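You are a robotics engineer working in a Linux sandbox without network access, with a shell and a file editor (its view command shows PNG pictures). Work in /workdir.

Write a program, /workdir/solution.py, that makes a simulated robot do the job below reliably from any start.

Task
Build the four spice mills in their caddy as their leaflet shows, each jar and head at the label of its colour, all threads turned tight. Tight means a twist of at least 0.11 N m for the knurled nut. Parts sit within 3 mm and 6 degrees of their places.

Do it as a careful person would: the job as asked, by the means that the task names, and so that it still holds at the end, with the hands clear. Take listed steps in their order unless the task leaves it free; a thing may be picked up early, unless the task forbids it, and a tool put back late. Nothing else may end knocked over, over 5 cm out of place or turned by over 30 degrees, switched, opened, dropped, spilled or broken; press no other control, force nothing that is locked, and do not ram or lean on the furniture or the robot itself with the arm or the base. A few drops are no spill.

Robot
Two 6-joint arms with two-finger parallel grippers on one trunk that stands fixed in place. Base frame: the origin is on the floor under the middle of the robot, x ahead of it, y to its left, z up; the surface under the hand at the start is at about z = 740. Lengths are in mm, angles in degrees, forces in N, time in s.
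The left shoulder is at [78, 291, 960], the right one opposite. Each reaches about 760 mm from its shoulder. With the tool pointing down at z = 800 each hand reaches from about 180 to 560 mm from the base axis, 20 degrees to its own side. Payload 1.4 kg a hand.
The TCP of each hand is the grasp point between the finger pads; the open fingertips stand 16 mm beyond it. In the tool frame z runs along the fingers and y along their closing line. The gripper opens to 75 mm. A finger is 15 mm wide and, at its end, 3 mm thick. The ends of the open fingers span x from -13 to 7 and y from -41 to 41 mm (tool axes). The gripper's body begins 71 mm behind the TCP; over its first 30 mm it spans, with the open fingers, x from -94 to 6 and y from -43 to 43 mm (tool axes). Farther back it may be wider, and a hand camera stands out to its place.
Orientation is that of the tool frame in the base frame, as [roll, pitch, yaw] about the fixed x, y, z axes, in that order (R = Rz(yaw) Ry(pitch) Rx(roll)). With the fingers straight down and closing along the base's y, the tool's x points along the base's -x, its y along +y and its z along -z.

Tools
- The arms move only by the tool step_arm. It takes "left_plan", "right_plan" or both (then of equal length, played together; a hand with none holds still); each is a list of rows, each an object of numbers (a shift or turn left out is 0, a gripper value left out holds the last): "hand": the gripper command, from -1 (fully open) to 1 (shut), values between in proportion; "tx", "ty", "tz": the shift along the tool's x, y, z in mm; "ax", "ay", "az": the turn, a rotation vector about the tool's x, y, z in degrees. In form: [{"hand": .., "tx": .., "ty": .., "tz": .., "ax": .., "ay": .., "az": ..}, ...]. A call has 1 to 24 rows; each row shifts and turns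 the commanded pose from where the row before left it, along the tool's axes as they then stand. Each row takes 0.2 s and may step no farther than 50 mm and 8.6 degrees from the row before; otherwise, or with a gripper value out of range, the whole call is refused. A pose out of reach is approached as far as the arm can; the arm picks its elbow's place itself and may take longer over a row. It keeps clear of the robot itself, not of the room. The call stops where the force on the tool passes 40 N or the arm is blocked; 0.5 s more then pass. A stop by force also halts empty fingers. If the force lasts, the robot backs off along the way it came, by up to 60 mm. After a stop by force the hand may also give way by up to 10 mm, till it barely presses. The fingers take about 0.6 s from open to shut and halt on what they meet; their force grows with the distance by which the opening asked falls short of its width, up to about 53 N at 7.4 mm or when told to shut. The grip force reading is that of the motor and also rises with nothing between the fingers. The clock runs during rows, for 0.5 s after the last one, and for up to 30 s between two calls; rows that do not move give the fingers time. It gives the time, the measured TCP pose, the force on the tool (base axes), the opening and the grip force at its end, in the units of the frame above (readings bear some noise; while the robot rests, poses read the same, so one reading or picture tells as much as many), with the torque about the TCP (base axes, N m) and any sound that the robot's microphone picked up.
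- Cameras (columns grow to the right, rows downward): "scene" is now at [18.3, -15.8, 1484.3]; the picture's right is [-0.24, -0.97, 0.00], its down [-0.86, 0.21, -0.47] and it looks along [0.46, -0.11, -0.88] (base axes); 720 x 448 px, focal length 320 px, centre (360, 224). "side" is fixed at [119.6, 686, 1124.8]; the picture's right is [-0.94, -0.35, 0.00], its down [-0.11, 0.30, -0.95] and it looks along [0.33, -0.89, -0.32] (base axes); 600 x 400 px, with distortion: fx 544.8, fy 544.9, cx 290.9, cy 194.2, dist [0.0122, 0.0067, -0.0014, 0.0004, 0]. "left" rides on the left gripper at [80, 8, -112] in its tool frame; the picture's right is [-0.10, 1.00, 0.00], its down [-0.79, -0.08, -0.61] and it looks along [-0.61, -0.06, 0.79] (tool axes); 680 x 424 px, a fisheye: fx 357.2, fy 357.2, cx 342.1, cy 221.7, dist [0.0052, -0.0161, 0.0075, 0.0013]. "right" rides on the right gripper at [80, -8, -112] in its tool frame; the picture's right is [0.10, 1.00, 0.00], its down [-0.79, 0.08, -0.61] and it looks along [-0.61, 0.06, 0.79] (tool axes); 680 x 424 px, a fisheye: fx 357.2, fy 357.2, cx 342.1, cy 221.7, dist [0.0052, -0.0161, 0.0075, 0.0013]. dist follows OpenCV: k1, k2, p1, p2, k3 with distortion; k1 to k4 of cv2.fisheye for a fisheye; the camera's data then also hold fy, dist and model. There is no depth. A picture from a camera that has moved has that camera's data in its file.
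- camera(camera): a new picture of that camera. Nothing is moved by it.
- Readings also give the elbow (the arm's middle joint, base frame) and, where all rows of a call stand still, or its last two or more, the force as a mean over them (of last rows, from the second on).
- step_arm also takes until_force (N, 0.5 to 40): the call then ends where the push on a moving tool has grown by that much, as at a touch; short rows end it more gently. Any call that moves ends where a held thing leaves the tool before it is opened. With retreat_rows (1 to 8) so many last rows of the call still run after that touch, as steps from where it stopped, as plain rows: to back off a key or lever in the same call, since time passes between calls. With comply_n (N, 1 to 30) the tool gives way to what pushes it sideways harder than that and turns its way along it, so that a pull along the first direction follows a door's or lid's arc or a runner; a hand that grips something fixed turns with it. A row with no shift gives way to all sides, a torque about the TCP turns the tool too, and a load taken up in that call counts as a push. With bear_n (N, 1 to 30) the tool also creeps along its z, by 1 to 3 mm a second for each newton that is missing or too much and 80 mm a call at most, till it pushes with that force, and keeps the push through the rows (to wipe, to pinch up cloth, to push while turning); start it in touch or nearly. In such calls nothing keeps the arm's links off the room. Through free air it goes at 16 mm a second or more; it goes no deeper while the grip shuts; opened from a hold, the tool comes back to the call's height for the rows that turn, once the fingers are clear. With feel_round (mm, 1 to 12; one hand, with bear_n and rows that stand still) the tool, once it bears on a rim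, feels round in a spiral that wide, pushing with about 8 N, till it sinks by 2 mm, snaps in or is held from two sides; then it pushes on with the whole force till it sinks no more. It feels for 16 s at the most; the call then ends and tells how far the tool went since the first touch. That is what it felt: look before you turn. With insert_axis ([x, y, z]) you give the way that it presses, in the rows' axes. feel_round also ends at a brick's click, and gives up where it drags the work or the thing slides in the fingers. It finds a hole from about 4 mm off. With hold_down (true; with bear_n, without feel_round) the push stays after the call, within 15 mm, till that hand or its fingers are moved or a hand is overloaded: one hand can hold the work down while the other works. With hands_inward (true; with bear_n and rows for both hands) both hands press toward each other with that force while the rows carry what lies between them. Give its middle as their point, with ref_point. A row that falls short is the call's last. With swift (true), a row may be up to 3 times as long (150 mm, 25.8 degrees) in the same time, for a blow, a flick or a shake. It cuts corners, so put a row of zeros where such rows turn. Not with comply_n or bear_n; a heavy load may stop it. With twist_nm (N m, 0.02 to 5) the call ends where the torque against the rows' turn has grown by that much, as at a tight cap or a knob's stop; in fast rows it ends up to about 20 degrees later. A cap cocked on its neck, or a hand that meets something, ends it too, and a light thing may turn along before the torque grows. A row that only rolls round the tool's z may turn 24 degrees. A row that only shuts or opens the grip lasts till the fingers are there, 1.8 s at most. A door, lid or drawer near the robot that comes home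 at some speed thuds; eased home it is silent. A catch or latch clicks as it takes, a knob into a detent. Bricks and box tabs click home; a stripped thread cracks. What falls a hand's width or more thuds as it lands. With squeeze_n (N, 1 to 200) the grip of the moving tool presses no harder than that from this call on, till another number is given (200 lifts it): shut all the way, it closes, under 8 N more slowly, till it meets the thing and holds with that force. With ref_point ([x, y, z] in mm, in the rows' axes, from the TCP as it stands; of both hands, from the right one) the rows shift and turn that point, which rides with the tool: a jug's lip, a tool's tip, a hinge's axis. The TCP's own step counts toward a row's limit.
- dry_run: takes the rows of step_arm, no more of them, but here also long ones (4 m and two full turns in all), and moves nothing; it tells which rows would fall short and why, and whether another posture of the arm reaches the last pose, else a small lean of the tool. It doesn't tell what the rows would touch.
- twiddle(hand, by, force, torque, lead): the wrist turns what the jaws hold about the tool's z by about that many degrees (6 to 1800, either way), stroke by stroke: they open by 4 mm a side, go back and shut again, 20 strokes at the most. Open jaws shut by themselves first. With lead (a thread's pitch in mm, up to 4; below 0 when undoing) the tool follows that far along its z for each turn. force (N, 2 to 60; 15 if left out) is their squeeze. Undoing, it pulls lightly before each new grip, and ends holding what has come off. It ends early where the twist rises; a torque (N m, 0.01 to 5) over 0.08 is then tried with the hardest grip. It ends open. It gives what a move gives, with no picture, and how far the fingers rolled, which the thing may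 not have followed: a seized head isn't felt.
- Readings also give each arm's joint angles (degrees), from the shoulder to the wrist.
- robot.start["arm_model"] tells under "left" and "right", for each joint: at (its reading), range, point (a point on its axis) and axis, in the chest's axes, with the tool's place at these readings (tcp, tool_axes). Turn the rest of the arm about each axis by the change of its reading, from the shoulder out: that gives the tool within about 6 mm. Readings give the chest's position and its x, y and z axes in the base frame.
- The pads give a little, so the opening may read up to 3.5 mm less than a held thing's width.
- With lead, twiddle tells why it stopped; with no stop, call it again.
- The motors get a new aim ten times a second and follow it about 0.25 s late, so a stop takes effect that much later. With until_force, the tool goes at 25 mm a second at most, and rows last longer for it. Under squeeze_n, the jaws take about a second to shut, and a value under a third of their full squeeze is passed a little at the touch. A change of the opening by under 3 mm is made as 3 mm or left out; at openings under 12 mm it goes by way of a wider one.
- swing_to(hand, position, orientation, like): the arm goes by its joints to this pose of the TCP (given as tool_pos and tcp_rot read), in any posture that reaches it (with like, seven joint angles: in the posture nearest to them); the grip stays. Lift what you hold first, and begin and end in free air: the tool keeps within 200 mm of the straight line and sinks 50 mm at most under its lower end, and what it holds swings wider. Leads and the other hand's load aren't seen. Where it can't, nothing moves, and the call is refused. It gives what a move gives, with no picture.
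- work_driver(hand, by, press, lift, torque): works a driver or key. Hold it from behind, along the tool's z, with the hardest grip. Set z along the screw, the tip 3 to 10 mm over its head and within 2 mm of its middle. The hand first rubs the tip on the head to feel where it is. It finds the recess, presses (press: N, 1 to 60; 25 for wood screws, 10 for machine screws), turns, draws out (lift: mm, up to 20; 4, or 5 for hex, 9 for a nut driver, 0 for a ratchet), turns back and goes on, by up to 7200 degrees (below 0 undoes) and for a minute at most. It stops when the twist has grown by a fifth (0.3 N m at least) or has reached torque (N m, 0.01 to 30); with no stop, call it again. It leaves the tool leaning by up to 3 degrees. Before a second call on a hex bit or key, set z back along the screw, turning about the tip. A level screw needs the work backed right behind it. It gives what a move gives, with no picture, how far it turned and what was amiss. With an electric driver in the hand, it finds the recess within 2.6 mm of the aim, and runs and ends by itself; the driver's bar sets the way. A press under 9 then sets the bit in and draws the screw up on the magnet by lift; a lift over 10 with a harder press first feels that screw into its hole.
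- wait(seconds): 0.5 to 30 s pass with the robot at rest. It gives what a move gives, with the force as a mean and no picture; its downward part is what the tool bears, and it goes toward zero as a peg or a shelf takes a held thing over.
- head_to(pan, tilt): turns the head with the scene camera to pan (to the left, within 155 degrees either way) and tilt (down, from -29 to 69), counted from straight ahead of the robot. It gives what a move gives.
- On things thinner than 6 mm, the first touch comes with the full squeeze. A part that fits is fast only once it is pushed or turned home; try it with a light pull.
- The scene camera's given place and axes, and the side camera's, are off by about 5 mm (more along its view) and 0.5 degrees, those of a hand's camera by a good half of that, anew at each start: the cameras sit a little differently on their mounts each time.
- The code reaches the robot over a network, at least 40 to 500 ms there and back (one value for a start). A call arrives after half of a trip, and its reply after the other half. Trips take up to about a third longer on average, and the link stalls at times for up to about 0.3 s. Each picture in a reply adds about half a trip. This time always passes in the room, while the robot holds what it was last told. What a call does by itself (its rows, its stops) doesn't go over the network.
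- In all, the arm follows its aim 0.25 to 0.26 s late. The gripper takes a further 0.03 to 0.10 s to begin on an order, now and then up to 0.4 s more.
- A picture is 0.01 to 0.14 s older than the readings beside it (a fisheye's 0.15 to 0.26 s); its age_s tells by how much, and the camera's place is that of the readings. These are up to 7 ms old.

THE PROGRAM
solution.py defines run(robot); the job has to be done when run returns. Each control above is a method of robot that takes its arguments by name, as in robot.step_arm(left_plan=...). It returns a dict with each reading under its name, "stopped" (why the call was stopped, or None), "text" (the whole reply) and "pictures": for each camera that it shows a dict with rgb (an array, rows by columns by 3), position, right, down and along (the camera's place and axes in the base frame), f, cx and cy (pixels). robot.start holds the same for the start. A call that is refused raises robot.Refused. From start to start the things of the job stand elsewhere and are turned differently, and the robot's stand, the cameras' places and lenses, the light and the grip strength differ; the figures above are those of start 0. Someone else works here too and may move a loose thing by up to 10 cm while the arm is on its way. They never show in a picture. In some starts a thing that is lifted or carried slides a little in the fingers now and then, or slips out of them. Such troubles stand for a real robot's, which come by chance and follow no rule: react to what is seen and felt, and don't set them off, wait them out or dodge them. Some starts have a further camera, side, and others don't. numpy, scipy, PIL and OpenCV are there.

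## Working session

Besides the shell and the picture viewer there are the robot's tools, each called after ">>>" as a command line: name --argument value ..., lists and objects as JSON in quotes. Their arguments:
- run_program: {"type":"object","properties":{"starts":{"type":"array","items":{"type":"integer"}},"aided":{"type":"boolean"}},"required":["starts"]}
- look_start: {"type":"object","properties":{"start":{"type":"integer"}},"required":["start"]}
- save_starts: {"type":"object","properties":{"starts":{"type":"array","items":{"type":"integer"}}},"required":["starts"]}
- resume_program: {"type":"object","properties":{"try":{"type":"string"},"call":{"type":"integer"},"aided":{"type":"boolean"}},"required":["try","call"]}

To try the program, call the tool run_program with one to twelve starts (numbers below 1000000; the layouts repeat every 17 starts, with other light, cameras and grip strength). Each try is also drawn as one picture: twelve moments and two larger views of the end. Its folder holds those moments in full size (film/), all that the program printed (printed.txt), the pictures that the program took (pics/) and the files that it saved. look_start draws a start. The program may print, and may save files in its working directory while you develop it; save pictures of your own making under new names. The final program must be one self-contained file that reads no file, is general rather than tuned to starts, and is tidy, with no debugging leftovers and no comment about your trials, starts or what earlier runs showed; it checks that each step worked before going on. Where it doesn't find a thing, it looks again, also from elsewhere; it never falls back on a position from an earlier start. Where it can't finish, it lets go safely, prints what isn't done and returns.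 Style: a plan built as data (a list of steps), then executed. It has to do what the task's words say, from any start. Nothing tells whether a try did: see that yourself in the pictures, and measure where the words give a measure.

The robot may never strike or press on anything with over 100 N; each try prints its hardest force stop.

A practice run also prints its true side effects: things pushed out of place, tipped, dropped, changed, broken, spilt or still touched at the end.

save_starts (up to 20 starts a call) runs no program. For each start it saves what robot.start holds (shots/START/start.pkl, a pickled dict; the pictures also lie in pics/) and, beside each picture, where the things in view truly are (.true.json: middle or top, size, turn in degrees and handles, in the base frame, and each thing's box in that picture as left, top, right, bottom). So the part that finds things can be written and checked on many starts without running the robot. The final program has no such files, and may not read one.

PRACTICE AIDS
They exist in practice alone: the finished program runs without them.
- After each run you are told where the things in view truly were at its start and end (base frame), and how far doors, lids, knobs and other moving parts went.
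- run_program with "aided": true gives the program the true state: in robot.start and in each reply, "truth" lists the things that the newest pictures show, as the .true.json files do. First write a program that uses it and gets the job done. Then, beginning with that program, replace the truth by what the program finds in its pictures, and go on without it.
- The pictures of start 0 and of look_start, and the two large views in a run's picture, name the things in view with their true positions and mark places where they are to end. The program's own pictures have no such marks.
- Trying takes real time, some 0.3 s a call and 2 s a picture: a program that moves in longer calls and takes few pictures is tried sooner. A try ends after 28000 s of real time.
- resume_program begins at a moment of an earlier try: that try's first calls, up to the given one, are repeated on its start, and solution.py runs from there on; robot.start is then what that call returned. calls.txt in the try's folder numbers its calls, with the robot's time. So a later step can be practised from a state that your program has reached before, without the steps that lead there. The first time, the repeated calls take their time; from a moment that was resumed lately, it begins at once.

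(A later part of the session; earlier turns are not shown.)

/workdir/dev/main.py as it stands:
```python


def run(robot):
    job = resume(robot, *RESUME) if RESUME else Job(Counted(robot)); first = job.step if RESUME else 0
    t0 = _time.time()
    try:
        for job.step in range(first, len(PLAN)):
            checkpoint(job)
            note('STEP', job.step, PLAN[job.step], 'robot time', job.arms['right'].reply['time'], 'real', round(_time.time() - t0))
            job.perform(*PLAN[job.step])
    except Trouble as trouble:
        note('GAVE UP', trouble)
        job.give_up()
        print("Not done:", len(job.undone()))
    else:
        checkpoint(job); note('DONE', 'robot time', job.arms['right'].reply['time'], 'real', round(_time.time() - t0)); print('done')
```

```bash
cd /workdir && wc -l src/*.py dev/main.py dev/head.py && cat src/10_geom.py src/20_arm.py
```

```text
  132 src/10_geom.py
  271 src/20_arm.py
   87 src/30_calib.py
  100 src/40_shapes.py
  261 src/45_find.py
  102 src/50_room.py
  147 src/55_plan.py
  203 src/60_job.py
  340 src/70_skills.py
  225 src/80_steps.py
   16 dev/main.py
   61 dev/head.py
 1945 total
import itertools
from collections import namedtuple

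import cv2
import numpy as np
from scipy import ndimage, sparse
from scipy.optimize import linear_sum_assignment
from scipy.spatial.transform import Rotation

DEG = np.pi / 180
UP = np.array([0.0, 0.0, 1.0])


# ---------------------------------------------------------------- geometry

def turn(vector):
    """Rotation matrices of rotation vectors (radians)."""
    vector = np.array(vector, float)
    return Rotation.from_rotvec(vector.reshape(-1, 3)).as_matrix().reshape(vector.shape + (3,))


def turn_of(matrix):
    return Rotation.from_matrix(matrix).as_rotvec()


def wrap(angle, period=2 * np.pi):
    return (angle + period / 2) % period - period / 2


def unit(v):
    return v / (np.linalg.norm(v, axis=-1, keepdims=True) + 1e-12)


def about_z(angle):
    return turn(np.multiply.outer(angle, UP))


def lattice(*axes):
    return np.stack(np.meshgrid(*axes, indexing="ij"), -1).reshape(-1, len(axes))


def span(half, step):
    return np.arange(-int(half / step), int(half / step) + 1) * step


def attitude(yaw, lean=0.0):
    """Tool axes for fingers that point down, lean toward the heading `yaw` and close level."""
    yaw, lean = np.broadcast_arrays(yaw, lean)
    angles = np.stack([yaw, np.pi - lean], -1)
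    return Rotation.from_euler("ZY", angles).as_matrix()


class Chain:
    """Kinematics of one arm, from the robot's own arm model."""

    SQUARE = np.radians([0, 0, 90, 90, 90, 0])

    def __init__(self, start, side):
        model = start["arm_model"][side]
        self.joints = [i for i, axis in enumerate(model["axis"]) if any(axis)]
        self.limits = np.radians(np.array(model["range"])[self.joints])
        self.zero = np.radians(np.array(model["at"])[self.joints])
        chest = np.array(start["chest position"], float)
        self.points = np.array(model["point"])[self.joints] + chest
        self.axes = unit(np.array(model["axis"])[self.joints])
        self.tcp = np.array(model["tcp"]) + chest
        self.tilt, self.shift = np.eye(3), np.zeros(3)
        self.tool = Rotation.from_matrix(np.array(model["tool_axes"]).T).as_matrix()
        tcp, tool, points, axes = self.frames(self.SQUARE)
        self.tcp, self.tool, self.points, self.axes = tcp, tool.round(), points, axes.round()
        self.zero = self.SQUARE
        self.points[:, 1] = self.tcp[1] = points[0, 1]
        self.signs = self.axes.sum(1)
        wrist = np.array([points[5, 0], points[0, 1], points[4, 2]])
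        self.wrist = self.tool.T @ (wrist - self.tcp)
        self.drop = points[3, 2] - wrist[2]

    def frames(self, q):
        """TCP, tool axes, joint points and joint axes at joint angles q."""
        steps = turn(self.axes * (q - self.zero)[:, None])
        rot, shift, points, axes = self.tilt, self.shift, [], []
        for point, axis, step in zip(self.points, self.axes, steps):
            points.append(rot @ point + shift)
            axes.append(rot @ axis)
            shift = shift + rot @ (point - step @ point)
            rot = rot @ step
        return rot @ self.tcp + shift, rot @ self.tool, np.array(points), np.array(axes)

    def pose(self, q):
        return self.frames(q)[:2]

    def jacobian(self, q):
        tcp, _, points, axes = self.frames(q)
        return np.vstack([np.cross(axes, tcp - points).T, axes.T])

    def solve(self, tcp, rot):
        """Joint angles for one pose or many; not a number where out of reach."""
        base, shoulder, elbow, pitch = self.points[:4]
        tcp, rot = (tcp - self.shift) @ self.tilt, self.tilt.T @ rot
        wrist = tcp + rot @ self.wrist - base
        heading = np.arctan2(wrist[..., 1], wrist[..., 0])
        local = turn(-heading[..., None] * UP) @ rot @ self.tool.T
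        bend = np.arctan2(local[..., 0, 2], local[..., 2, 2])
        sway = -np.arcsin(np.clip(local[..., 1, 2], -1, 1))
        roll = np.arctan2(local[..., 1, 0], local[..., 1, 1])
        out = np.hypot(wrist[..., 0], wrist[..., 1]) + self.drop * np.sin(bend) - (shoulder - base)[0]
        up = wrist[..., 2] + self.drop * np.cos(bend) - (shoulder - base)[2]
        upper, fore = np.linalg.norm(elbow - shoulder), np.linalg.norm(pitch - elbow)
        kink = np.arctan2((pitch - elbow)[0], (pitch - elbow)[2])
        with np.errstate(invalid="ignore"):
            fold = np.arccos((out ** 2 + up ** 2 - upper ** 2 - fore ** 2) / (2 * upper * fore))
        lift = np.arctan2(out, up) - np.arctan2(fore * np.sin(fold), upper + fore * np.cos(fold))
        angles = [heading, lift, fold - kink, wrap(bend - lift - fold + kink), sway, roll]
        return self.SQUARE + np.stack(angles, -1) * self.signs

    def knuckle(self, tcp, rot):
        """The middle of the motor that juts out of the wrist, ahead of the arm and square to the tool."""
        wrist = tcp + rot @ self.wrist
        return wrist + 56 * unit(np.cross(rot[..., 2], np.cross(UP, wrist - self.points[0])))

    def weight(self, q, load=0.0):
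        """Torque (N m) that gravity puts on each joint, with `load` kg in the hand."""
        tcp, rot, points, axes = self.frames(q)
        wrist = tcp + rot @ self.wrist
        lumps = [((points[1] + points[2]) / 2, 1.4, 2), ((points[2] + points[3]) / 2, 1.0, 3),
                 ((points[3] + wrist) / 2, 0.45, 4), (wrist + 20 * rot[:, 2], 0.4, 5),
                 (wrist + rot @ [15, 0, 75], 0.7, 6), (tcp, load, 6)]
        lever = np.cross(axes, UP)
        torque = np.zeros(6)
        for place, mass, carried_by in lumps:
            torque[:carried_by] += 9.81e-3 * mass * ((place - points) * lever).sum(1)[:carried_by]
        return torque


# ---------------------------------------------------------------- cameras

def hand_pieces(width):
    """Corners (tool frame) of the convex pieces of the gripper that its camera sees."""
    finger = np.array([(4.5, 0, 16.5), (4.5, 3, 16.5), (-9, 0, 16.5), (-9, 3, 16.5), (-36, 0, -23), (4.5, 11, -12)])
    root = np.array([(4.5, 0, -12), (4.5, 11, -12), (-36, 0, -23), (4.5, 25, -50), (4.5, 28, -66), (4.5, 0, -66), (-75, 0, -56)])
    body = np.array([(x, y, z) for x in (-90, 5) for y in (-62, 62) for z in (-63, -110)], float)
    return [(piece + [0, width / 2, 0]) * [1, side, 1] for piece in (finger, root) for side in (1, -1)] + [body]


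class View:
    """A picture with its lens and the camera's place."""

    def __init__(self, picture, place=None, axes=None):
        self.rgb = picture["rgb"]
        self.focal = np.array([picture["f"], picture.get("fy", picture["f"])])
        self.centre = np.array([picture["cx"], picture["cy"]])
        self.fisheye = picture["dist"] if picture.get("model") == "fisheye" else None
        given = np.array([picture["right"], picture["down"], picture["along"]]).T
        self.place = np.array(picture["position"]) if place is None else place
        self.axes = Rotation.from_matrix(given).as_matrix() if axes is None else axes

    def bent(self, angle):
        k, square = self.fisheye, angle * angle
        return 1 + square * (k[0] + square * (k[1] + square * (k[2] + square * k[3])))

    def pixels(self, local):
        """Pixels of points given in the camera's axes."""
        if self.fisheye is None:
            return local[..., :2] / np.maximum(local[..., 2:], 1e-6) * self.focal + self.centre
        radius = np.hypot(local[..., 0], local[..., 1]) + 1e-9
        angle = np.arctan2(radius, local[..., 2])
        return local[..., :2] * (angle * self.bent(angle) / radius)[..., None] * self.focal + self.centre

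    def project(self, points):
        return self.pixels((np.asarray(points) - self.place) @ self.axes)

    def bearings(self, pixels):
        """Unit rays, in the camera's axes, through pixels."""
        flat = (np.asarray(pixels, float) - self.centre) / self.focal
        radius = np.linalg.norm(flat, axis=-1, keepdims=True) + 1e-12
        angle = np.arctan(radius) if self.fisheye is None else radius
        for _ in range(0 if self.fisheye is None else 5):
            angle = radius / self.bent(angle)
        return np.concatenate([flat * np.sin(angle) / radius, np.cos(angle)], -1)

    def edges(self):
        if not hasattr(self, "field"):
            self.field = edge_field(self.rgb)
        return self.field

    def clear(self):
        """Mask of the picture's part that the hand does not cover."""
        if not hasattr(self, "mask"):
            self.mask = np.zeros(self.rgb.shape[:2], np.uint8)
            self.mask[3:-3, 3:-3] = 255
            for piece in hand_pieces(self.width):
                corners = piece[:, None] + np.linspace(0, 1, 6)[:, None, None, None] * (piece - piece[:, None])
                pixels = self.project(self.tcp + corners.reshape(-1, 3) @ self.tool.T)
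                cv2.fillPoly(self.mask, [cv2.convexHull(pixels.round().astype(np.int32))], 0)
            self.mask = cv2.erode(self.mask, np.ones((7, 7), np.uint8))
        return self.mask

    def shows(self, pixels):
        return sample(self.clear(), pixels.reshape(-1, 1, 2) if pixels.ndim < 3 else pixels).reshape(pixels.shape[:-1]) > 127

    def on_level(self, pixels, height):
        rays = self.bearings(pixels) @ self.axes.T
        return self.place + rays * (height - self.place[2]) / rays[..., 2:]


# ---------------------------------------------------------------- arms

STRAIGHT = 13.8 * DEG


class Trouble(Exception):
    """A step went otherwise than planned."""


class Arm:
    """One arm, steered by where its hand truly is: offsets, sag, play and friction are allowed for."""

    # A moving joint trails its command by STICK; for each N m of weight it trails by RUB more and sinks by DROOP,
    # and for each N m of load it sinks by GIVE.
    STICK = np.radians([0.43, 0.6, 0.65, 1.07, 0.94, 0.82])
    RUB = np.radians([0.0, 0.115, 0.08, 0.3, 0.0, 0.4])
    DROOP = np.radians([0.0, 0.03, 0.04, 0.0, 0.0, 0.0])
    GIVE = np.radians([0.72, 0.72, 0.72, 5.7, 5.7, 5.7])
    # A link bends away from its motor by SAG (for each N m) and has PLAY.
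    SAG = np.radians([0.0, 0.04, 0.07, 0.35, 0.52, 0.35])
    PLAY = np.radians([0.18, 0.1, 0.06, 0.08, 0.16, 0.1])
    PLAY_WIDTH = np.radians([0.1, 0.4, 0.4, 0.5, 0.4, 0.3])

    def __init__(self, robot, side):
        self.robot, self.side = robot, side
        self.motors = Chain(robot.start, side)
        self.chain = Chain(robot.start, side)
        self.offsets = np.zeros(6)
        self.friction, self.mass = np.ones(6), 0.0
        self.read(robot.start)
        self.command = self.q.copy()
        self.aim = self.reading
        outward = 1 if side == "left" else -1
        self.aside = np.array([260.0, 470 * outward, 1010]), attitude(0.3 * outward, 15 * DEG)
        camera = View(robot.start["pictures"][side])
        tcp, rot = self.reading
        self.mount = rot.T @ (camera.place - tcp), rot.T @ camera.axes

    def read(self, reply):
        self.reply = reply
        rot = Rotation.from_euler("xyz", reply[self.side + "_tcp_rot"], degrees=True).as_matrix()
        self.reading = np.array(reply[self.side + "_tool_pos"], float), rot
        self.q = self.motors.solve(*self.reading)
        self.width = reply[self.side + "_grip_width"]

    def yielding(self, q, lag):
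        """How far the links stand from the motors' readings, apart from the fixed offsets."""
        return self.SAG * self.chain.weight(q, self.mass) - self.PLAY * np.tanh(lag / self.PLAY_WIDTH)

    def links(self):
        return self.q + self.offsets + self.yielding(self.q, self.command - self.q)

    def pose(self):
        return self.chain.pose(self.links())

    def look(self):
        tcp, rot = self.pose()
        picture = self.robot.camera(camera=self.side)["pictures"][self.side]
        view = View(picture, tcp + rot @ self.mount[0], rot @ self.mount[1])
        view.side, view.width, view.joints = self.side, self.width, self.links() - self.offsets
        view.tcp, view.tool = tcp, rot
        view.raw = self.q, self.command - self.q  #DEV
        return view

    def send(self, commands, hand=None, **options):
        """Play joint commands as rows of the tool, rounded as the robot rounds them."""
        rows, last = [], self.command
        for command in commands:
            (here, now), (there, then) = self.motors.pose(last), self.motors.pose(command)
            parts = int(max(np.linalg.norm(there - here) / 42, np.linalg.norm(turn_of(now.T @ then)) / DEG / 7.5)) + 1
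            for share in np.arange(1, parts + 1) / parts:
                tcp, rot = self.motors.pose(last + (command - last) * share)
                place, axes = self.aim
                shift, swing = (axes.T @ (tcp - place)).round(1), (turn_of(axes.T @ rot) / DEG).round(2)
                rows.append(dict(zip(("tx", "ty", "tz", "ax", "ay", "az"), [*shift.tolist(), *swing.tolist()])))
                self.aim = place + axes @ shift, axes @ turn(swing * DEG)
            last = command
        if hand is not None:
            rows[0]["hand"] = float(hand)
        self.command = last
        for first in range(0, len(rows), 24):
            self.read(self.robot.step_arm(**{self.side + "_plan": rows[first:first + 24]}, **options))
            why = self.reply["stopped"] or next((key for key in self.reply if "out of reach" in key), None)
            if why:
                note('STOP', self.reply['text'])  #DEV
                self.hold_still()
                raise Trouble(f"the {self.side} arm was stopped: {why}")

    def anchor(self):
        """Tell the robot the commanded pose outright, for a stop of either arm makes it forget the sum of the rows."""
        angles = Rotation.from_matrix(self.aim[1]).as_euler("xyz", degrees=True)
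        try:
            self.read(self.robot.swing_to(hand=self.side, position=self.aim[0].tolist(), orientation=angles.tolist(),
                                          like=self.reply[self.side + "_joint angles"]))
        except self.robot.Refused:
            note('ANCHOR REFUSED')  #DEV
            pass

    def hold_still(self):
        """Make the pose that the motors read the commanded one."""
        self.command, self.aim = self.q.copy(), self.reading
        self.anchor()

    def band(self, q):
        """The middle and the half width of the band within which a joint's command leaves it at rest."""
        own, whole = self.chain.weight(q), self.chain.weight(q, self.mass)
        return -self.DROOP * own - self.GIVE * (whole - own), self.friction * (self.STICK + self.RUB * np.abs(whole))

    def follow(self, path, hand=None, free=True, urge=0.0):
        """Draw the links along a path of true joint angles; in free air, learn how far each joint trails.

        A joint that is stuck beyond its band keeps the share `urge` of that surplus.
        """
        commands, start, lag, way = [], self.links(), self.command - self.q, np.zeros(6)
        last, stuck = start, lag - self.band(start)[0]
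        for goal in path:
            moving = np.abs(goal - last) > 0.03 * DEG
            way, last = np.where(moving, np.sign(goal - last), way), np.where(moving, goal, last)
            middle, half = self.band(last)
            lag = np.where(way, middle + way * (half + urge * np.maximum(way * stuck - half, 0)), lag)
            commands.append(last - self.offsets - self.yielding(last, lag) + lag)
        before = self.q, self.command  #DEV
        self.send(commands, hand)
        DEV.setdefault('trace', []).append((self.side, DEV['calls'], *before, self.q, self.command, np.array(commands), way, lag, free, self.width))  #DEV
        if free:
            ratio = np.clip(way * (self.command - self.q - middle) / half, 0.5, 1.6)
            self.friction = np.clip(self.friction * np.where(way * (last - start) > DEG, ratio ** 0.12, 1), 0.6, 1.6)

    def sweep(self, *goals, hand=None):
        """Go through true joint angles, all joints together, and ease into the last."""
        path = [self.links()]
        for goal in goals:
            count = int(np.abs(goal - path[-1]).max() / DEG / 5) + 1
            path += list(np.linspace(path[-1], goal, count + 1)[1:])
        before, end = path[-2:]
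        self.follow(path[1:-1] + [end + (before - end) * share for share in (0.4, 0.12, 0, 0)], hand, free=False)

    def ranges(self):
        """The least and the greatest true joint angles that can be commanded with the elbow well bent."""
        low, high = self.chain.limits.T + self.offsets + np.array([[3], [-3]]) * DEG
        low[2] = STRAIGHT + self.offsets[2] + 12 * DEG
        return low, high

    def reaches(self, q, margin=3.0):
        low, high = self.ranges()
        return ((q > low + margin * DEG) & (q < high - margin * DEG)).all(-1)

    def serves(self, tcp, rot):
        """Which poses the arm reaches with some degrees and millimetres to spare."""
        farther = tcp + 8 * unit(tcp - self.chain.points[1])
        return self.reaches(self.chain.solve(tcp, rot)) & self.reaches(self.chain.solve(farther, rot), 1.5)

    def joints_for(self, tcp, rot):
        q = self.chain.solve(tcp, rot)
        if not self.reaches(q, 0.0).all():
            raise Trouble(f"a pose lies out of the {self.side} arm's reach")
        return q

    def glide(self, tcp, rot, pace=8.0, free=True):
        """Go straight to a true pose, `pace` mm a row, and ease into it."""
        here, now = self.pose()
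        swing = turn_of(rot @ now.T)
        count = int(max(np.linalg.norm(tcp - here), np.linalg.norm(swing) * 150) / pace) + 1
        shares = np.r_[np.arange(1, count), count - 0.3, count, count][:, None] / count
        self.follow(self.joints_for(here + shares * (tcp - here), turn(shares * swing) @ now), free=free)

    def miss(self, place, rot, point):
        """How far a point of the tool is from a place (mm), and the tool from some axes (degrees)."""
        here, now = self.pose()
        return np.r_[place - here - now @ point, turn_of(rot @ now.T) / DEG]

    def steer(self, place, rot, point, free=True, pace=1.2):
        """One short move of a point of the tool to a place, by only those joints that are worth their jitter."""
        q, scale = self.links(), 1 / np.array([0.5, 0.5, 1.0, 1.2, 1.2, 2.0])
        error = self.miss(place, rot, point)
        slopes = self.chain.jacobian(q)
        slopes[:3] += np.cross(slopes[3:].T, self.pose()[1] @ point).T
        slopes[3:] /= DEG
        slopes, wanted, choices = slopes * scale[:, None], error * scale, []
        for used in lattice(*[(0, 1)] * 6)[1:]:
            step = np.linalg.lstsq(slopes * used, wanted, rcond=None)[0]
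            jitter = used * np.where(step * (self.command - self.q - self.band(q)[0]) > 0, 0.08, 0.17) * DEG
            choices.append((((wanted - slopes @ step) ** 2).sum() + ((slopes * jitter) ** 2).sum(), step))
        step = min(choices, key=lambda choice: choice[0])[1]
        count = int(np.linalg.norm(error[:3]) / pace) + 2
        self.follow(q + step * np.minimum(np.arange(1, count + 2) / count, 1)[:, None], free=False, urge=0.5 * free)

    def settle(self, place, rot, point, within=(0.7, 0.7, 1.2, 1.5, 1.5, 2.5), tries=4):
        for _ in range(tries):
            if (np.abs(self.miss(place, rot, point)) < within).all():
                break
            self.steer(place, rot, point)

    def open(self, width):
        self.send([self.command] * 2, hand=np.clip(1 - width / 37.5, -1, 1))

    def shut(self, force):
        self.send([self.command] * 2, hand=1, squeeze_n=force)
```

```bash
cd /workdir && cat src/70_skills.py
```

```text
# ---------------------------------------------------------------- taking and giving

# What a part is aimed by, and its seat over that thing's foot; over the seat, the heights of its mouth, aim and release.
WayIn = namedtuple("WayIn", "base seat mouth aim release")
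WAYS_IN = {"jar": WayIn("caddy", FLOOR, 16, 32, 0), "ring": WayIn("jar", 85, 6.3, 45, 0.5), "cone": WayIn("jar", 85, 34.5, 50, 4),
           "head": WayIn("jar", 83, 9, 45, 0.5), "nut": WayIn("head", 30, 5.8, 22, 0)}
NUDGES = [(0, 0), (0, 0), (1.5, 0), (-1.5, 0), (0, 1.5), (0, -1.5), (3, 0), (-3, 0)]
FAINT, ABSENT = 0.5, 0.3
# How far off (mm) a thing may be at the first view of it, at the second and at the last.
ROUGH, NEAR, FINE = 4.0, 2.0, 1.0
ASKEW = 12 * DEG


class Missing(Trouble):
    """A thing is not where it was last seen."""

    def __init__(self, thing):
        super().__init__(f"the {thing} is not where it was")
        self.thing = thing


def base_of(part):
    return next(thing for thing in part.supports if thing.kind == WAYS_IN[part.kind].base)


def mouth_of(goal):
    return goal.place + (WAYS_IN[goal.kind].mouth if goal.supports else 0.0) * UP


class Skills(Hands):
    """Taking, bringing and screwing, each steered by the hand's camera."""

    def __init__(self, robot):
        super().__init__(robot)
        self.mills = {colour: [] for colour in COLOURS}
        self.carried = self.grip = self.threaded = self.unchecked = None

    def in_hand(self, arm):
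        tcp, rot = arm.pose()
        return Thing(self.load.kind, tcp + rot @ self.load.place, rot @ self.load.axes)

    def hold(self, arm, thing):
        tcp, rot = arm.pose()
        self.load = Thing(thing.kind, (thing.place - tcp) @ rot, rot.T @ thing.axes)

    def holds(self, arm, kind):
        return abs(arm.width - GRIPS[kind].width) < 3

    def locate(self, view, thing, doubt, hiding=()):
        turning = {"jar": 1.0, "caddy": 0.15}.get(thing.kind, 0.0) * min(doubt, 3)
        hidden = covered_by([*self.room.without(thing), *hiding])
        found = fit(thing, view, (doubt, doubt, min(doubt, 2), 0, 0, turning), 2 + 2 * doubt, hidden)
        note('spot', thing, found.place - thing.place, round(wrap(found.yaw - thing.yaw, np.pi / 6) / DEG, 1), round(found.score, 2))  #DEV
        snap(f'spot {thing.kind} {found.score:.2f}', view, found, *hiding)  #DEV
        return found

    def spot(self, view, thing, doubt, hiding=()):
        """Correct where a standing thing is by a close view; gives the shift. The first view has to show it well."""
        found = self.locate(view, thing, doubt, hiding)
        if doubt == ROUGH and not found.seen:
            raise Trouble(f"the {thing} is out of sight")
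        if found.seen and found.score < (FAINT if doubt == ROUGH else ABSENT):
            raise Missing(thing)
        if found.score < FAINT:
            return np.zeros(3)
        shift = found.place - thing.place
        thing.place, thing.axes = found.place, found.axes
        return shift

    def check_neighbours(self, view, thing, shift):
        """Make sure that the loose things round a thing still stand where they did, or seem shifted as it does."""
        shifts = lattice(span(5, 1), span(5, 1), [0])
        scores = []  #DEV
        for other in self.room.without(thing):
            if other.kind in TOPS and not other.supports and np.linalg.norm(other.place - view.place) < 300:
                match = Match(OUTLINES[other.kind], [view], other.place, other.axes, covered_by(self.room.without(other)))
                whole = len(outline(OUTLINES[other.kind], (view.place - other.place) @ other.axes)[0])
                if match.count > 0.8 * whole:
                    score = match(other.place + np.r_[shifts, shifts + shift], other.axes).max()
                    scores.append((other.kind, round(float(score), 2)))  #DEV
                    if score < 0.4:
                        snap(f'neighbour {other.kind} {score:.2f}', view, other)  #DEV
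                        raise Missing(other)
        note('neighbours', scores)  #DEV

    def check_load(self, arm, view, doubt):
        """Correct how the load sits in the fingers by a view."""
        held, play = self.in_hand(arm), max(0.6 * doubt, 0.9)
        if not self.holds(arm, held.kind):
            snap(f'lost {held.kind}', view, held)  #DEV
            raise Trouble(f"the {held} has slipped out")
        found = fit(held, view, (play, 0.4, play, 0.4, 1.5 + play / 2, 0), 2 + play, frame=view.tool)
        if found.score < 0.85:
            found = max(found, fit_slid(held, view), key=lambda thing: thing.score)
        note('load', found.kind, (found.place - held.place) @ view.tool, turn_of(view.tool.T @ found.axes @ held.axes.T @ view.tool) / DEG, round(found.score, 2), arm.width)  #DEV
        snap(f'load {found.kind} {found.score:.2f}', view, found)  #DEV
        self.hold(arm, found)

    def take(self, thing, grip):
        """Go down a grip's lane, shut the fingers on a thing and lift it."""
        arm, hold, self.grip = grip.arm, GRIPS[thing.kind], grip
        self.travel(arm, *grip.pose(thing, grip.rise), grip.opening)
        view, yaw = arm.look(), thing.yaw
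        self.check_neighbours(view, thing, self.spot(view, thing, ROUGH))
        if thing.kind == "jar":
            grip.rot = about_z(thing.yaw - yaw) @ grip.rot
        if grip.rise > 45:
            arm.glide(*grip.pose(thing, 45))
            self.spot(arm.look(), thing, NEAR)
        arm.glide(*grip.pose(thing, 3), free=False)
        self.spot(arm.look(), thing, NEAR)
        tcp, rot = grip.pose(thing, 1)
        arm.settle(tcp + rot @ PAD, rot, PAD, (1.2, 1.2, 1.2, 2, 2, 2.5))
        miss = arm.miss(tcp + rot @ PAD, rot, PAD)
        note('take miss', miss, felt(arm))  #DEV
        if np.linalg.norm(miss[:2]) > 5 or abs(miss[2]) > (10 if thing.kind == "jar" else 4):
            raise Trouble(f"the fingers do not get down to the {thing}")
        arm.shut(hold.squeeze)
        note('shut', felt(arm))  #DEV
        if not self.holds(arm, thing.kind):
            raise Trouble(f"the fingers did not get hold of the {thing}")
        self.hold(arm, thing)
        self.load.place[1], self.carried, arm.mass = 0, thing, hold.mass
        self.room.things.remove(thing)
        self.leave(thing, grip)
        note('lifted', self.load.place, felt(arm))  #DEV

    def leave(self, thing, grip):
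        for rise in sorted({45, grip.rise}):
            grip.arm.glide(*grip.pose(thing, rise))

    def withdraw(self, arm):
        """Draw the hand up out of wherever it is."""
        tcp, rot = arm.pose()
        way = lane(tcp, rot, RISES)
        usable = np.cumprod(arm.reaches(arm.chain.solve(way, np.tile(rot, (len(way), 1, 1))), 0.0))
        end = RISES[np.argmax(usable * (100 + np.minimum(self.room.hand_gap(arm, way, rot, self.bulk(arm.width)), 20)))]
        for rise in sorted({min(end, 45), end} - {0}):
            arm.glide(lane(tcp, rot, rise), rot)

    def tool_for(self, goal, rot):
        """The pose of the tool, near these axes, that brings the load to a goal."""
        righting = np.cross(rot @ self.load.axes[:, 2], goal.axes[:, 2])
        rot = turn(unit(righting) * min(np.linalg.norm(righting), ASKEW)) @ rot
        if goal.kind == "jar":
            axes = goal.axes.T @ rot @ self.load.axes
            rot = about_z(-wrap(np.arctan2(axes[1, 0], axes[0, 0]), np.pi / 2)) @ rot
        return goal.place - rot @ self.load.place, rot

    def sight(self, grip, goal, doubt):
        """Correct the load and its goal by a new view, and give that view."""
        view = grip.arm.look()
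        self.check_load(grip.arm, view, doubt)
        if goal.supports:
            if (grip.rot @ self.load.axes)[2, 2] < np.cos(ASKEW):
                raise Trouble(f"the {self.carried} has swung in the fingers")
            base = base_of(goal)
            offset = (goal.place - base.place) @ base.axes
            self.spot(view, base, doubt, [self.in_hand(grip.arm)])
            goal.place, goal.axes = base.place + base.axes @ offset, base.axes
        return view

    def lower(self, grip, goal, height, nudge=(0, 0)):
        """Steer the load toward a height over the mouth of its goal; gives how far aside and how high it then stands."""
        arm, rot = grip.arm, self.tool_for(goal, grip.rot)[1]
        aim = mouth_of(goal) + np.cross(rot[:, 1], UP) * nudge[0] + rot[:, 1] * nudge[1]
        arm.steer(aim + height * UP, rot, self.load.place, free=self.in_hand(arm).place[2] > aim[2] + 1.5)
        offset = self.in_hand(arm).place - aim
        note('lower', round(height, 1), nudge, offset, felt(arm))  #DEV
        return np.linalg.norm(offset[:2]), offset[2]

    def bring(self, grip, goal, aim):
        """Carry the load down a grip's lane to a height from which its goal is seen well."""
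        arm, self.grip = grip.arm, grip
        tcp, rot = self.tool_for(goal, grip.rot)
        self.travel(arm, lane(tcp, rot, grip.rise), rot)
        self.sight(grip, goal, ROUGH)
        if grip.rise > aim + 10:
            for rise in sorted({max(aim, 45), aim}, reverse=True):
                tcp, rot = self.tool_for(goal, grip.rot)
                arm.glide(lane(tcp, rot, rise), rot)
            self.sight(grip, goal, NEAR)

    def home_in(self, grip, goal, nudge=(0, 0)):
        """Bring the load to just over the mouth of its goal, correcting its aim as it sinks."""
        tcp, rot = self.tool_for(goal, grip.rot)
        grip.arm.glide(tcp + mouth_of(goal) - goal.place + 7 * UP, rot, 4, free=False)
        self.sight(grip, goal, FINE)
        for wanted, near in ((4.5, 0.8), (3, 0.8), (2.5, 1.3), (2.5, 1.8), (2.5, 0)):
            aside, height = self.lower(grip, goal, wanted, nudge)
            if aside < near and height < 6:
                break

    def enters(self, grip, goal, nudge):
        """Come down gently on the mouth of a goal; tells whether the load went in."""
        self.home_in(grip, goal, nudge)
        for depth in (5.5, 7.5):
            aside, height = self.lower(grip, goal, -depth, nudge)
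            if aside > 4 or height < max(-4.5, 2.8 - WAYS_IN[goal.kind].mouth):
                return aside <= 4
        return False

    def insert(self, grip, goal):
        """Bring the load through its mouth down to its seat, aiming anew where it is held up."""
        way = WAYS_IN[goal.kind]
        self.bring(grip, goal, way.aim)
        if not any(self.enters(grip, goal, nudge) for nudge in NUDGES):
            raise Trouble(f"the {goal} does not go in")
        for push in (0, 2, 4):
            if self.in_hand(grip.arm).place[2] > goal.place[2] + way.release + 2.5:
                tcp, rot = self.tool_for(goal, grip.rot)
                grip.arm.glide(tcp + (way.release - push) * UP, rot, 3, free=False)
                note('seated', self.in_hand(grip.arm).place - goal.place, felt(grip.arm))  #DEV
        if self.in_hand(grip.arm).place[2] > goal.place[2] + way.release + 4:
            raise Trouble(f"the {goal} sticks on its way in")

    def let_go(self, arm, goal):
        """Open the fingers, and note that what they carried now stands at a goal."""
        arm.open(min(GRIPS[goal.kind].width + 15, self.grip.opening))
        thing = self.carried
        self.carried, self.load, self.threaded, arm.mass = None, None, None, 0.0
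        thing.place, thing.axes, thing.supports = mouth_of(goal) if goal.kind == "nut" else goal.place, goal.axes, goal.supports
        self.room.things.append(thing)
        if thing.supports:
            self.mills[goal.colour].append(thing)
            self.unchecked = thing

    def set_down(self, grip, stop):
        """Stand the load on the table."""
        self.bring(grip, stop, 45)
        self.home_in(grip, stop)
        self.lower(grip, stop, -1)
        if self.lower(grip, stop, -3)[1] > 5:
            raise Trouble(f"something lies under the {stop}")
        self.let_go(grip.arm, stop)
        self.leave(stop, grip)

    def seating(self, view, part, doubt):
        """How high (mm) and how aslant (degrees) a part stands in its seat, by a view."""
        base = base_of(part)
        part.place = part.place + self.spot(view, base, doubt)
        level = base.place[2] + WAYS_IN[part.kind].seat
        if part.kind != "jar":
            part.place[:2] = base.place[:2]
        play = {"jar": (1.2, 1.2, 3, 2, 2, 2), "nut": (0.15, 0.15, 2, 0.5, 0.5, 0)}.get(part.kind, (0.4, 0.4, 3, 2, 2, 0))
        found = fit(part, view, play, 4, covered_by(self.room.without(part)))
        height, slant = found.place[2] - level, np.arccos(found.axes[2, 2]) / DEG
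        note('seating', part, found.place - part.place, 'height', round(height, 2), 'slant', round(slant, 1), 'score', round(found.score, 2))  #DEV
        snap(f'seat {part.kind} {found.score:.2f} h{height:.1f}', view, found, base)  #DEV
        if found.score < FAINT:
            raise Missing(part)
        part.place[2] = found.place[2] if part.kind == "nut" or height > 3.2 else level
        if part.kind == "jar":
            part.place[:2], part.axes = found.place[:2], about_z(found.yaw)
        return height, slant

    def sits_right(self, view, part, doubt):
        height, slant = self.seating(view, part, doubt)
        return height < {"jar": 6.0, "nut": 7.5}.get(part.kind, 3.2) and slant < 5

    def swing(self, arm, place, point, rot, start, end):
        """Turn the tool about the upright through a place, where a point of the tool stays."""
        rots = about_z(np.r_[np.linspace(start, end, int(abs(end - start) / DEG / 6.5) + 2)[1:], end]) @ rot
        arm.follow(arm.joints_for(place - rots @ point, rots), free=False)
        return arm.reply[arm.side + "_moment"][2]

    def is_fast(self, grip, goal):
        """Pull lightly at the nut in hand; it is fast if the head stays put in the hand's view as the hand rises."""
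        arm, head = grip.arm, base_of(goal)
        before = self.sight(grip, goal, NEAR).project(goal.place)
        note('nut offset', self.in_hand(arm).place - goal.place)  #DEV
        tcp, rot = arm.pose()
        for pull in (5, 8, 11, 14):
            arm.glide(tcp + pull * UP, rot, 2, free=False)
            if arm.pose()[0][2] > tcp[2] + 3:
                break
        view = arm.look()
        after = view.project(self.locate(view, head, NEAR, [self.in_hand(arm)]).place + goal.place - head.place)
        note('pull', pull, arm.pose()[0] - tcp, 'moved', after - before, 'if loose', view.project(goal.place) - before, felt(arm))  #DEV
        if np.linalg.norm(after - before) > np.linalg.norm(after - view.project(goal.place)):
            return False
        arm.glide(tcp - UP, rot, 2, free=False)
        return True

    def start_thread(self, grip, goal):
        """Set the nut in hand on its spindle and give it a first turn, aiming anew till it is fast."""
        arm = grip.arm
        self.bring(grip, goal, WAYS_IN["nut"].aim)
        for nudge in NUDGES:
            self.home_in(grip, goal, nudge)
            self.threaded = goal
            for depth in (2.5, 4.5):
                self.lower(grip, goal, -depth, nudge)
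            rot, point = self.tool_for(goal, grip.rot)[1], self.load.place
            top = np.r_[self.in_hand(arm).place[:2], mouth_of(goal)[2]]
            self.swing(arm, top - 4.5 * UP, point, rot, 0, -grip.arc)
            note('first turn', self.in_hand(arm).place - goal.place, felt(arm))  #DEV
            if self.is_fast(grip, goal):
                self.let_go(arm, goal)
            self.swing(arm, top + 5 * UP, point, rot, -grip.arc, 0)
            self.threaded = None
            if not self.carried:
                return
        raise Trouble("the nut does not take its thread")

    def turn_tight(self, nut, grip):
        """Turn a nut down stroke by stroke, till it lies on its head and the twist has grown well past tight."""
        arm, rot = grip.arm, grip.rot
        point = (nut.place - grip.pose(nut)[0]) @ rot
        running, squeeze, twisted, idle = [0.06], 35, False, 0
        for _ in range(45):
            height, _ = self.seating(arm.look(), nut, NEAR)
            if twisted and height < 1.5:
                return
            idle += height < 0.4 or twisted
            if idle > 2:
                squeeze, idle = min(squeeze + 10, 50), 0
            arm.settle(nut.place + 1.5 * UP, rot, point, (1.0, 1.0, 1.2, 2, 2, 5), 3)
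            arm.shut(squeeze)
            if not self.holds(arm, "nut"):
                raise Trouble("the fingers did not get hold of the nut")
            tcp, now = arm.pose()
            held, twists, angle = (nut.place - tcp) @ now * [1, 0, 1], [], 0.0
            before = felt(arm)  #DEV
            for end in np.linspace(0, -grip.arc, 2 if height > 1.5 else int(grip.arc / DEG / 35) + 2)[1:]:
                twists.append(self.swing(arm, nut.place - 1.0 * UP, held, rot, angle, end))
                angle, twisted = end, (np.array(twists) > np.median(running) + 0.15).sum() >= 2
                if twisted:
                    break
            if height > 1.5:
                running += twists
            note('stroke', round(height, 2), squeeze, 'twists', twists, 'held', held - point, self.in_tool(arm, held) - nut.place, before, felt(arm))  #DEV
            arm.open(grip.opening)
            self.swing(arm, nut.place + 4 * UP, point, rot, angle, 0)
        raise Trouble("the nut does not get tight")

    def in_tool(self, arm, point):  #DEV
        tcp, rot = arm.pose(); return tcp + rot @ point  #DEV
```

```bash
cd /workdir && cat src/80_steps.py dev/main.py dev/head.py build.sh
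```

```text
# ---------------------------------------------------------------- the steps of the job

ORDER = list(WAYS_IN)


class Job(Skills):
    """The steps of the plan, and what to do when one goes wrong."""

    def __init__(self, robot):
        super().__init__(robot)
        self.caddy, self.tight, self.lost = None, [], []

    def loose(self, kind):
        return [part for part in self.room.parts(kind) if part not in self.mounted(kind)]

    def seat(self, colour, kind, below):
        """The place of a part in the mill of a colour, on the parts below it."""
        goal = Thing(kind, np.zeros(3))
        goal.supports, goal.colour = [self.caddy, *below], colour
        base = base_of(goal)
        goal.place = base.place + base.axes @ [0, self.pockets[colour] * (kind == "jar"), WAYS_IN[kind].seat]
        goal.axes = base.axes
        return goal

    def grips_on(self, thing, beside=None):
        return grips_on(self.room, self.arms, thing, self.room.without(thing) if beside is None else beside)

    def clear_way(self):
        """Move to the front those loose parts that the built mills would put out of reach."""
        built = []
        for colour in COLOURS:
            jar = self.seat(colour, "jar", [])
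            built += [jar, self.seat(colour, "head", [jar])]
        for part in [part for kind in ORDER[1:] for part in self.loose(kind)]:
            later = least_cost(self.grips_on(part, self.room.without(part, *self.room.parts("jar")) + built))
            takes = self.grips_on(part) if later > 5.5 else {}
            if least_cost(takes) < later - 2.5:
                stops = stops_for(self.room, self.arms, part, self.room.without(part) + built)
                _, take, put, stop = min(((*best_pair(takes, there), stop) for stop, there in stops), key=lambda leg: leg[0])
                note('CLEAR', part, part.place, round(later, 1), round(least_cost(takes), 1), stop.place)  #DEV
                if take:
                    self.take(part, take)
                    self.set_down(put, stop)

    def next_pair(self, kind):
        """The loose part and the seat for it that are the easiest now."""
        parts = self.loose(kind)
        goals = [self.seat(colour, kind, mill) for colour, mill in self.mills.items() if len(mill) == ORDER.index(kind)]
        if not parts:
            raise Trouble(f"no loose {kind} is known")
        takes, gives = [self.grips_on(part) for part in parts], [self.grips_on(goal) for goal in goals]
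        costs = np.array([[min(best_pair(take, give)[0], least_cost(take) + least_cost(give) + 8)
                           + 10 * HOPELESS * (part.colour not in (None, goal.colour))
                           for goal, give in zip(goals, gives)] for part, take in zip(parts, takes)])
        row, column = min(zip(*linear_sum_assignment(costs)), key=lambda pair: costs[pair])
        return parts[row], goals[column]

    def fetch(self, part, goal):
        """Take a part in a grip that serves its goal, by way of the table if need be; gives the grip for the goal."""
        for _ in range(3):
            take, give, end = plan_carry(self.room, self.arms, part, goal)
            note('CARRY', part, part.place, 'to', goal.colour, take.arm.side, 'lean', round(take.lean / DEG), [(round(np.arctan2(-g.rot[0, 1], g.rot[1, 1]) / DEG), g.rise, round(g.cost, 1)) for g in (take, give)], round(give.arc / DEG), '' if end is goal else end.place)  #DEV
            self.take(part, take)
            if end is goal:
                return give
            self.set_down(give, end)
        raise Trouble(f"no grip brings the {part} to its place")

    def best_grip(self, thing):
        grips = self.grips_on(thing).values()
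        if not grips:
            raise Trouble(f"no arm gets at the {thing}")
        return min(grips, key=lambda grip: grip.cost)

    def mounted(self, kind):
        return [part for mill in self.mills.values() for part in mill if part.kind == kind]

    def mount(self, kind, count):
        """See to it that so many parts of a kind are in their places."""
        while len(self.mounted(kind)) < count:
            part, goal = self.next_pair(kind)
            give = self.fetch(part, goal)
            if kind == "nut":
                self.start_thread(give, goal)
            else:
                self.insert(give, goal)
                self.let_go(give.arm, goal)
            give.arm.glide(*give.pose(goal, 30))
            if not self.sits_right(give.arm.look(), part, NEAR):
                raise Trouble(f"the {part} does not sit right")
            self.unchecked = None
            self.leave(goal, give)

    def tighten(self):
        """Turn tight the nuts that are on their spindles."""
        for nut in [nut for nut in self.mounted("nut") if nut not in self.tight]:
            grip = self.grip = self.best_grip(nut)
            note('TIGHTEN', grip.arm.side, 'lean', round(grip.lean / DEG), round(np.arctan2(-grip.rot[0, 1], grip.rot[1, 1]) / DEG), 'arc', round(grip.arc / DEG), round(grip.cost, 1))  #DEV
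            self.travel(grip.arm, *grip.pose(nut, grip.rise), grip.opening)
            self.seating(grip.arm.look(), nut, ROUGH)
            for rise in (45, 4):
                grip.arm.glide(*grip.pose(nut, rise))
            self.turn_tight(nut, grip)
            self.tight.append(nut)
            self.leave(nut, grip)

    def put_aside(self, arm):
        """Stand what the hand carries on a bare spot."""
        key = arm.side, self.grip.lean
        stops = [(there[key], stop) for stop, there in stops_for(self.room, self.arms, self.carried, self.room.things) if key in there]
        if not stops:
            raise Trouble(f"there is no spot for the {self.carried}")
        self.set_down(*min(stops, key=lambda stop: stop[0].cost))

    def free_hand(self):
        """Let the working hand draw up, empty."""
        arm = self.busy
        if arm is None:
            return
        if self.carried and not self.holds(arm, self.carried.kind):
            self.carried.place = self.in_hand(arm).place
            self.lost.append(self.carried)
            self.carried, self.load, self.threaded, arm.mass = None, None, None, 0.0
        if self.threaded:
            self.let_go(arm, self.threaded)
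        elif not self.carried:
            arm.open(arm.width + 14)
        self.withdraw(arm)
        if self.carried:
            self.put_aside(arm)

    def examine(self, part):
        """Judge a part in its seat from other sides: leave it, take it off again or give it up as lost."""
        views, verdicts = [], []
        for _ in range(3):
            for view in self.look_at(part.place + 10 * UP, views, 200):
                views.append(view)
                try:
                    verdicts.append(self.sits_right(view, part, ROUGH))
                except Missing:
                    pass
            if sum(verdicts) == 2:
                break
        note('examined', part, verdicts)  #DEV
        if 2 * sum(verdicts) <= len(verdicts):
            if verdicts:
                self.take(part, self.best_grip(part))
            else:
                self.room.things.remove(part)
                self.lost.append(part)
            for mill in self.mills.values():
                mill[:] = [other for other in mill if other is not part]
        self.unchecked = None

    def find_caddy_again(self):
        """Find where the caddy stands now, and move with it what it holds."""
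        views = []
        for y in (-120, -40, 40, 120) * 2:
            place = self.caddy.place + self.caddy.axes @ [0, y, FLOOR]
            views += self.look_at(place, nearby(views, place, 350), 280)
        found = find_caddy(views, 0)
        note('caddy again', found.place - self.caddy.place, found.score)  #DEV
        if found.score < FAINT:
            raise Trouble("the caddy was not found")
        rot = found.axes @ self.caddy.axes.T
        for thing in [part for mill in self.mills.values() for part in mill] + [self.caddy]:
            thing.place, thing.axes = found.place + rot @ (thing.place - self.caddy.place), rot @ thing.axes

    def recover(self, trouble):
        """Free the hand, and find what has gone astray."""
        if self.grip:
            self.room.failed.append(self.grip)
        missing = trouble.thing if isinstance(trouble, Missing) else None
        if missing in self.room.things and missing.kind in ORDER and missing in self.loose(missing.kind):
            self.room.things.remove(missing)
            self.lost.append(missing)
        self.free_hand()
        if missing and missing is self.caddy:
            self.find_caddy_again()
        if missing in self.mounted("nut") and missing not in self.tight:
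            self.unchecked = missing
        if self.unchecked:
            self.examine(self.unchecked)
            self.free_hand()
        while self.lost:
            self.search(self.lost[0])
            self.lost.pop(0)

    def perform(self, action, *details):
        """Do one step, and try again from a safe state when it goes wrong."""
        trouble, self.room.failed = None, []
        for _ in range(7):
            try:
                if trouble:
                    self.recover(trouble)
                getattr(self, action)(*details)
                return
            except Trouble as new:
                trouble = new
                print(f"{action}: {trouble}")
                note('TROUBLE', trouble)  #DEV
                checkpoint(self); DEV.get('halt') and 1 / 0  #DEV
        raise trouble

    def give_up(self):
        """Put down what is in hand and draw back, as far as that can be done."""
        for action in (self.free_hand, self.park):
            try:
                action()
            except Trouble as trouble:
                print(trouble)

    def undone(self):
        missing = [f"the {colour} mill's {kind}" for colour, mill in self.mills.items() for kind in ORDER[len(mill):]]
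        return missing + [f"tightening the {nut.supports[1].colour} mill's nut" for nut in self.mounted("nut") if nut not in self.tight]


MILLS = (1, 2, 3, 4)
PLAN = ([("survey",)]
        + [step for count in MILLS for step in (("clear_way",), ("mount", "jar", count))]
        + [("mount", kind, count) for kind in ("ring", "cone", "head") for count in MILLS]
        + [step for count in MILLS for step in (("mount", "nut", count), ("tighten",))]
        + [("park",)])


def run(robot):
    job = resume(robot, *RESUME) if RESUME else Job(Counted(robot)); first = job.step if RESUME else 0
    t0 = _time.time()
    try:
        for job.step in range(first, len(PLAN)):
            checkpoint(job)
            note('STEP', job.step, PLAN[job.step], 'robot time', job.arms['right'].reply['time'], 'real', round(_time.time() - t0))
            job.perform(*PLAN[job.step])
    except Trouble as trouble:
        note('GAVE UP', trouble)
        job.give_up()
        print("Not done:", len(job.undone()))
    else:
        checkpoint(job); note('DONE', 'robot time', job.arms['right'].reply['time'], 'real', round(_time.time() - t0)); print('done')
import pickle, os, copy, time as _time
import numpy as np
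np.set_printoptions(precision=2, suppress=True, linewidth=220, legacy='1.25')
DEV = {'calls': 0, 'n': 0}
def note(*a):
    if DEV.get('quiet'): return
    if DEV.get('stdout'): print(*a); return
    with open('log.txt', 'a') as f: print(f"[{DEV['calls']}]", *a, file=f)
class Counted:
    def __init__(s, r): s.r = r; s.start = r.start; s.Refused = r.Refused
    def __getattr__(s, k):
        f = getattr(s.r, k)
        def g(**kw):
            out = f(**kw); DEV['calls'] += 1; return out
        return g
def slim(v):
    return {k: x for k, x in vars(v).items() if k not in ('field', 'mask')}
def freeze(o):
    "object graph -> plain data, so that it can be read under another module name"
    import io
    class P(pickle.Pickler):
        def persistent_id(s, x):
            if isinstance(x, type) and x.__name__ in ('Thing', 'Arm', 'Chain', 'Room', 'Hands', 'Job', 'View', 'Grip', 'Mill'): return x.__name__
            if type(x).__name__ in ('Counted', 'FakeRobot', 'SimRobot'): return 'robot'
    b = io.BytesIO(); P(b).dump(o); return b.getvalue()
def thaw(data, robot=None):
    import io
    class U(pickle.Unpickler):
        def persistent_load(s, k): return robot if k == 'robot' else (globals().get('Job', globals()['Hands']) if k == 'Hands' else globals()[k])
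    return U(io.BytesIO(data)).load()
def checkpoint(job):
    open(f"state_{DEV['calls']:04d}.pkl", 'wb').write(freeze(job))
    pickle.dump(DEV.get('trace', []), open('trace.pkl', 'wb'))
def snap(tag, view, *things):
    "picture with outlines"
    import cv2
    os.makedirs('snaps', exist_ok=True); DEV['n'] += 1
    U = []
    for t in things:
        pts, _ = outline(OUTLINES[t.kind], (view.place - t.place) @ t.axes); U.append(view.project(t.place + pts @ t.axes.T))
    c = (U[0].min(0) + U[0].max(0)) / 2; r = max(60, (U[0].max(0) - U[0].min(0)).max() * .75)
    s = 330 / (2 * r); M = np.array([[-s, 0, 165 + s * c[0]], [0, -s, 165 + s * c[1]]])
    im = cv2.warpAffine((255 * (view.rgb / 255.) ** .7).astype(np.uint8), M, (330, 330), flags=cv2.INTER_CUBIC)[..., ::-1].copy()
    for u, col in zip(U, ((0, 255, 255), (255, 0, 255), (0, 255, 0), (255, 255, 0))):
        for p in u @ M[:, :2].T + M[:, 2]:
            if np.abs(p).max() < 1000: cv2.circle(im, (int(p[0] * 16), int(p[1] * 16)), 10, col, -1, cv2.LINE_AA, 4)
    cv2.putText(im, f"{DEV['calls']} {tag}", (3, 12), 0, .42, (0, 255, 0))
    name = f"snaps/{DEV['calls']:04d}_{DEV['n']:03d}_{tag.replace(' ', '_')}"
    cv2.imwrite(name + '.png', im)
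    open(name + '.pkl', 'wb').write(freeze((slim(view), things)))
def resume(robot, run, call):
    DEV['calls'] = call
    job = thaw(open(f'/workdir/runs/{run}/state_{call:04d}.pkl', 'rb').read(), Counted(robot))
    if run.startswith('022'):
        for a in job.arms.values(): a.friction, a.mass = np.ones(6), 0.0
        job.room.area = AREA
    return job
def felt(arm):
    r = arm.reply; s = arm.side
    extra = [k + str(v) for k, v in r.items() if not (k.startswith(('left', 'right', 'chest', 'head')) or k in ('time', 'text', 'pictures', 'stopped'))]
    return f"F{np.array(r[s + '_ft_force'])} Mz{r[s + '_moment'][2]} w{arm.width} g{r[s + '_grasp_force']} {extra or ''}"
#!/bin/bash
# build.sh [RUN CALL] : dev helpers + library + dev/main.py (resumes from runs/RUN/state_CALL.pkl if given)
cd /workdir; cat dev/head.py src/[1-8]*.py ${MAIN:-dev/main.py} > solution.py
if [ -n "$1" ]; then echo "RESUME = ('$1', $2)" >> solution.py; else echo "RESUME = None" >> solution.py; fi
python -m py_compile solution.py
```

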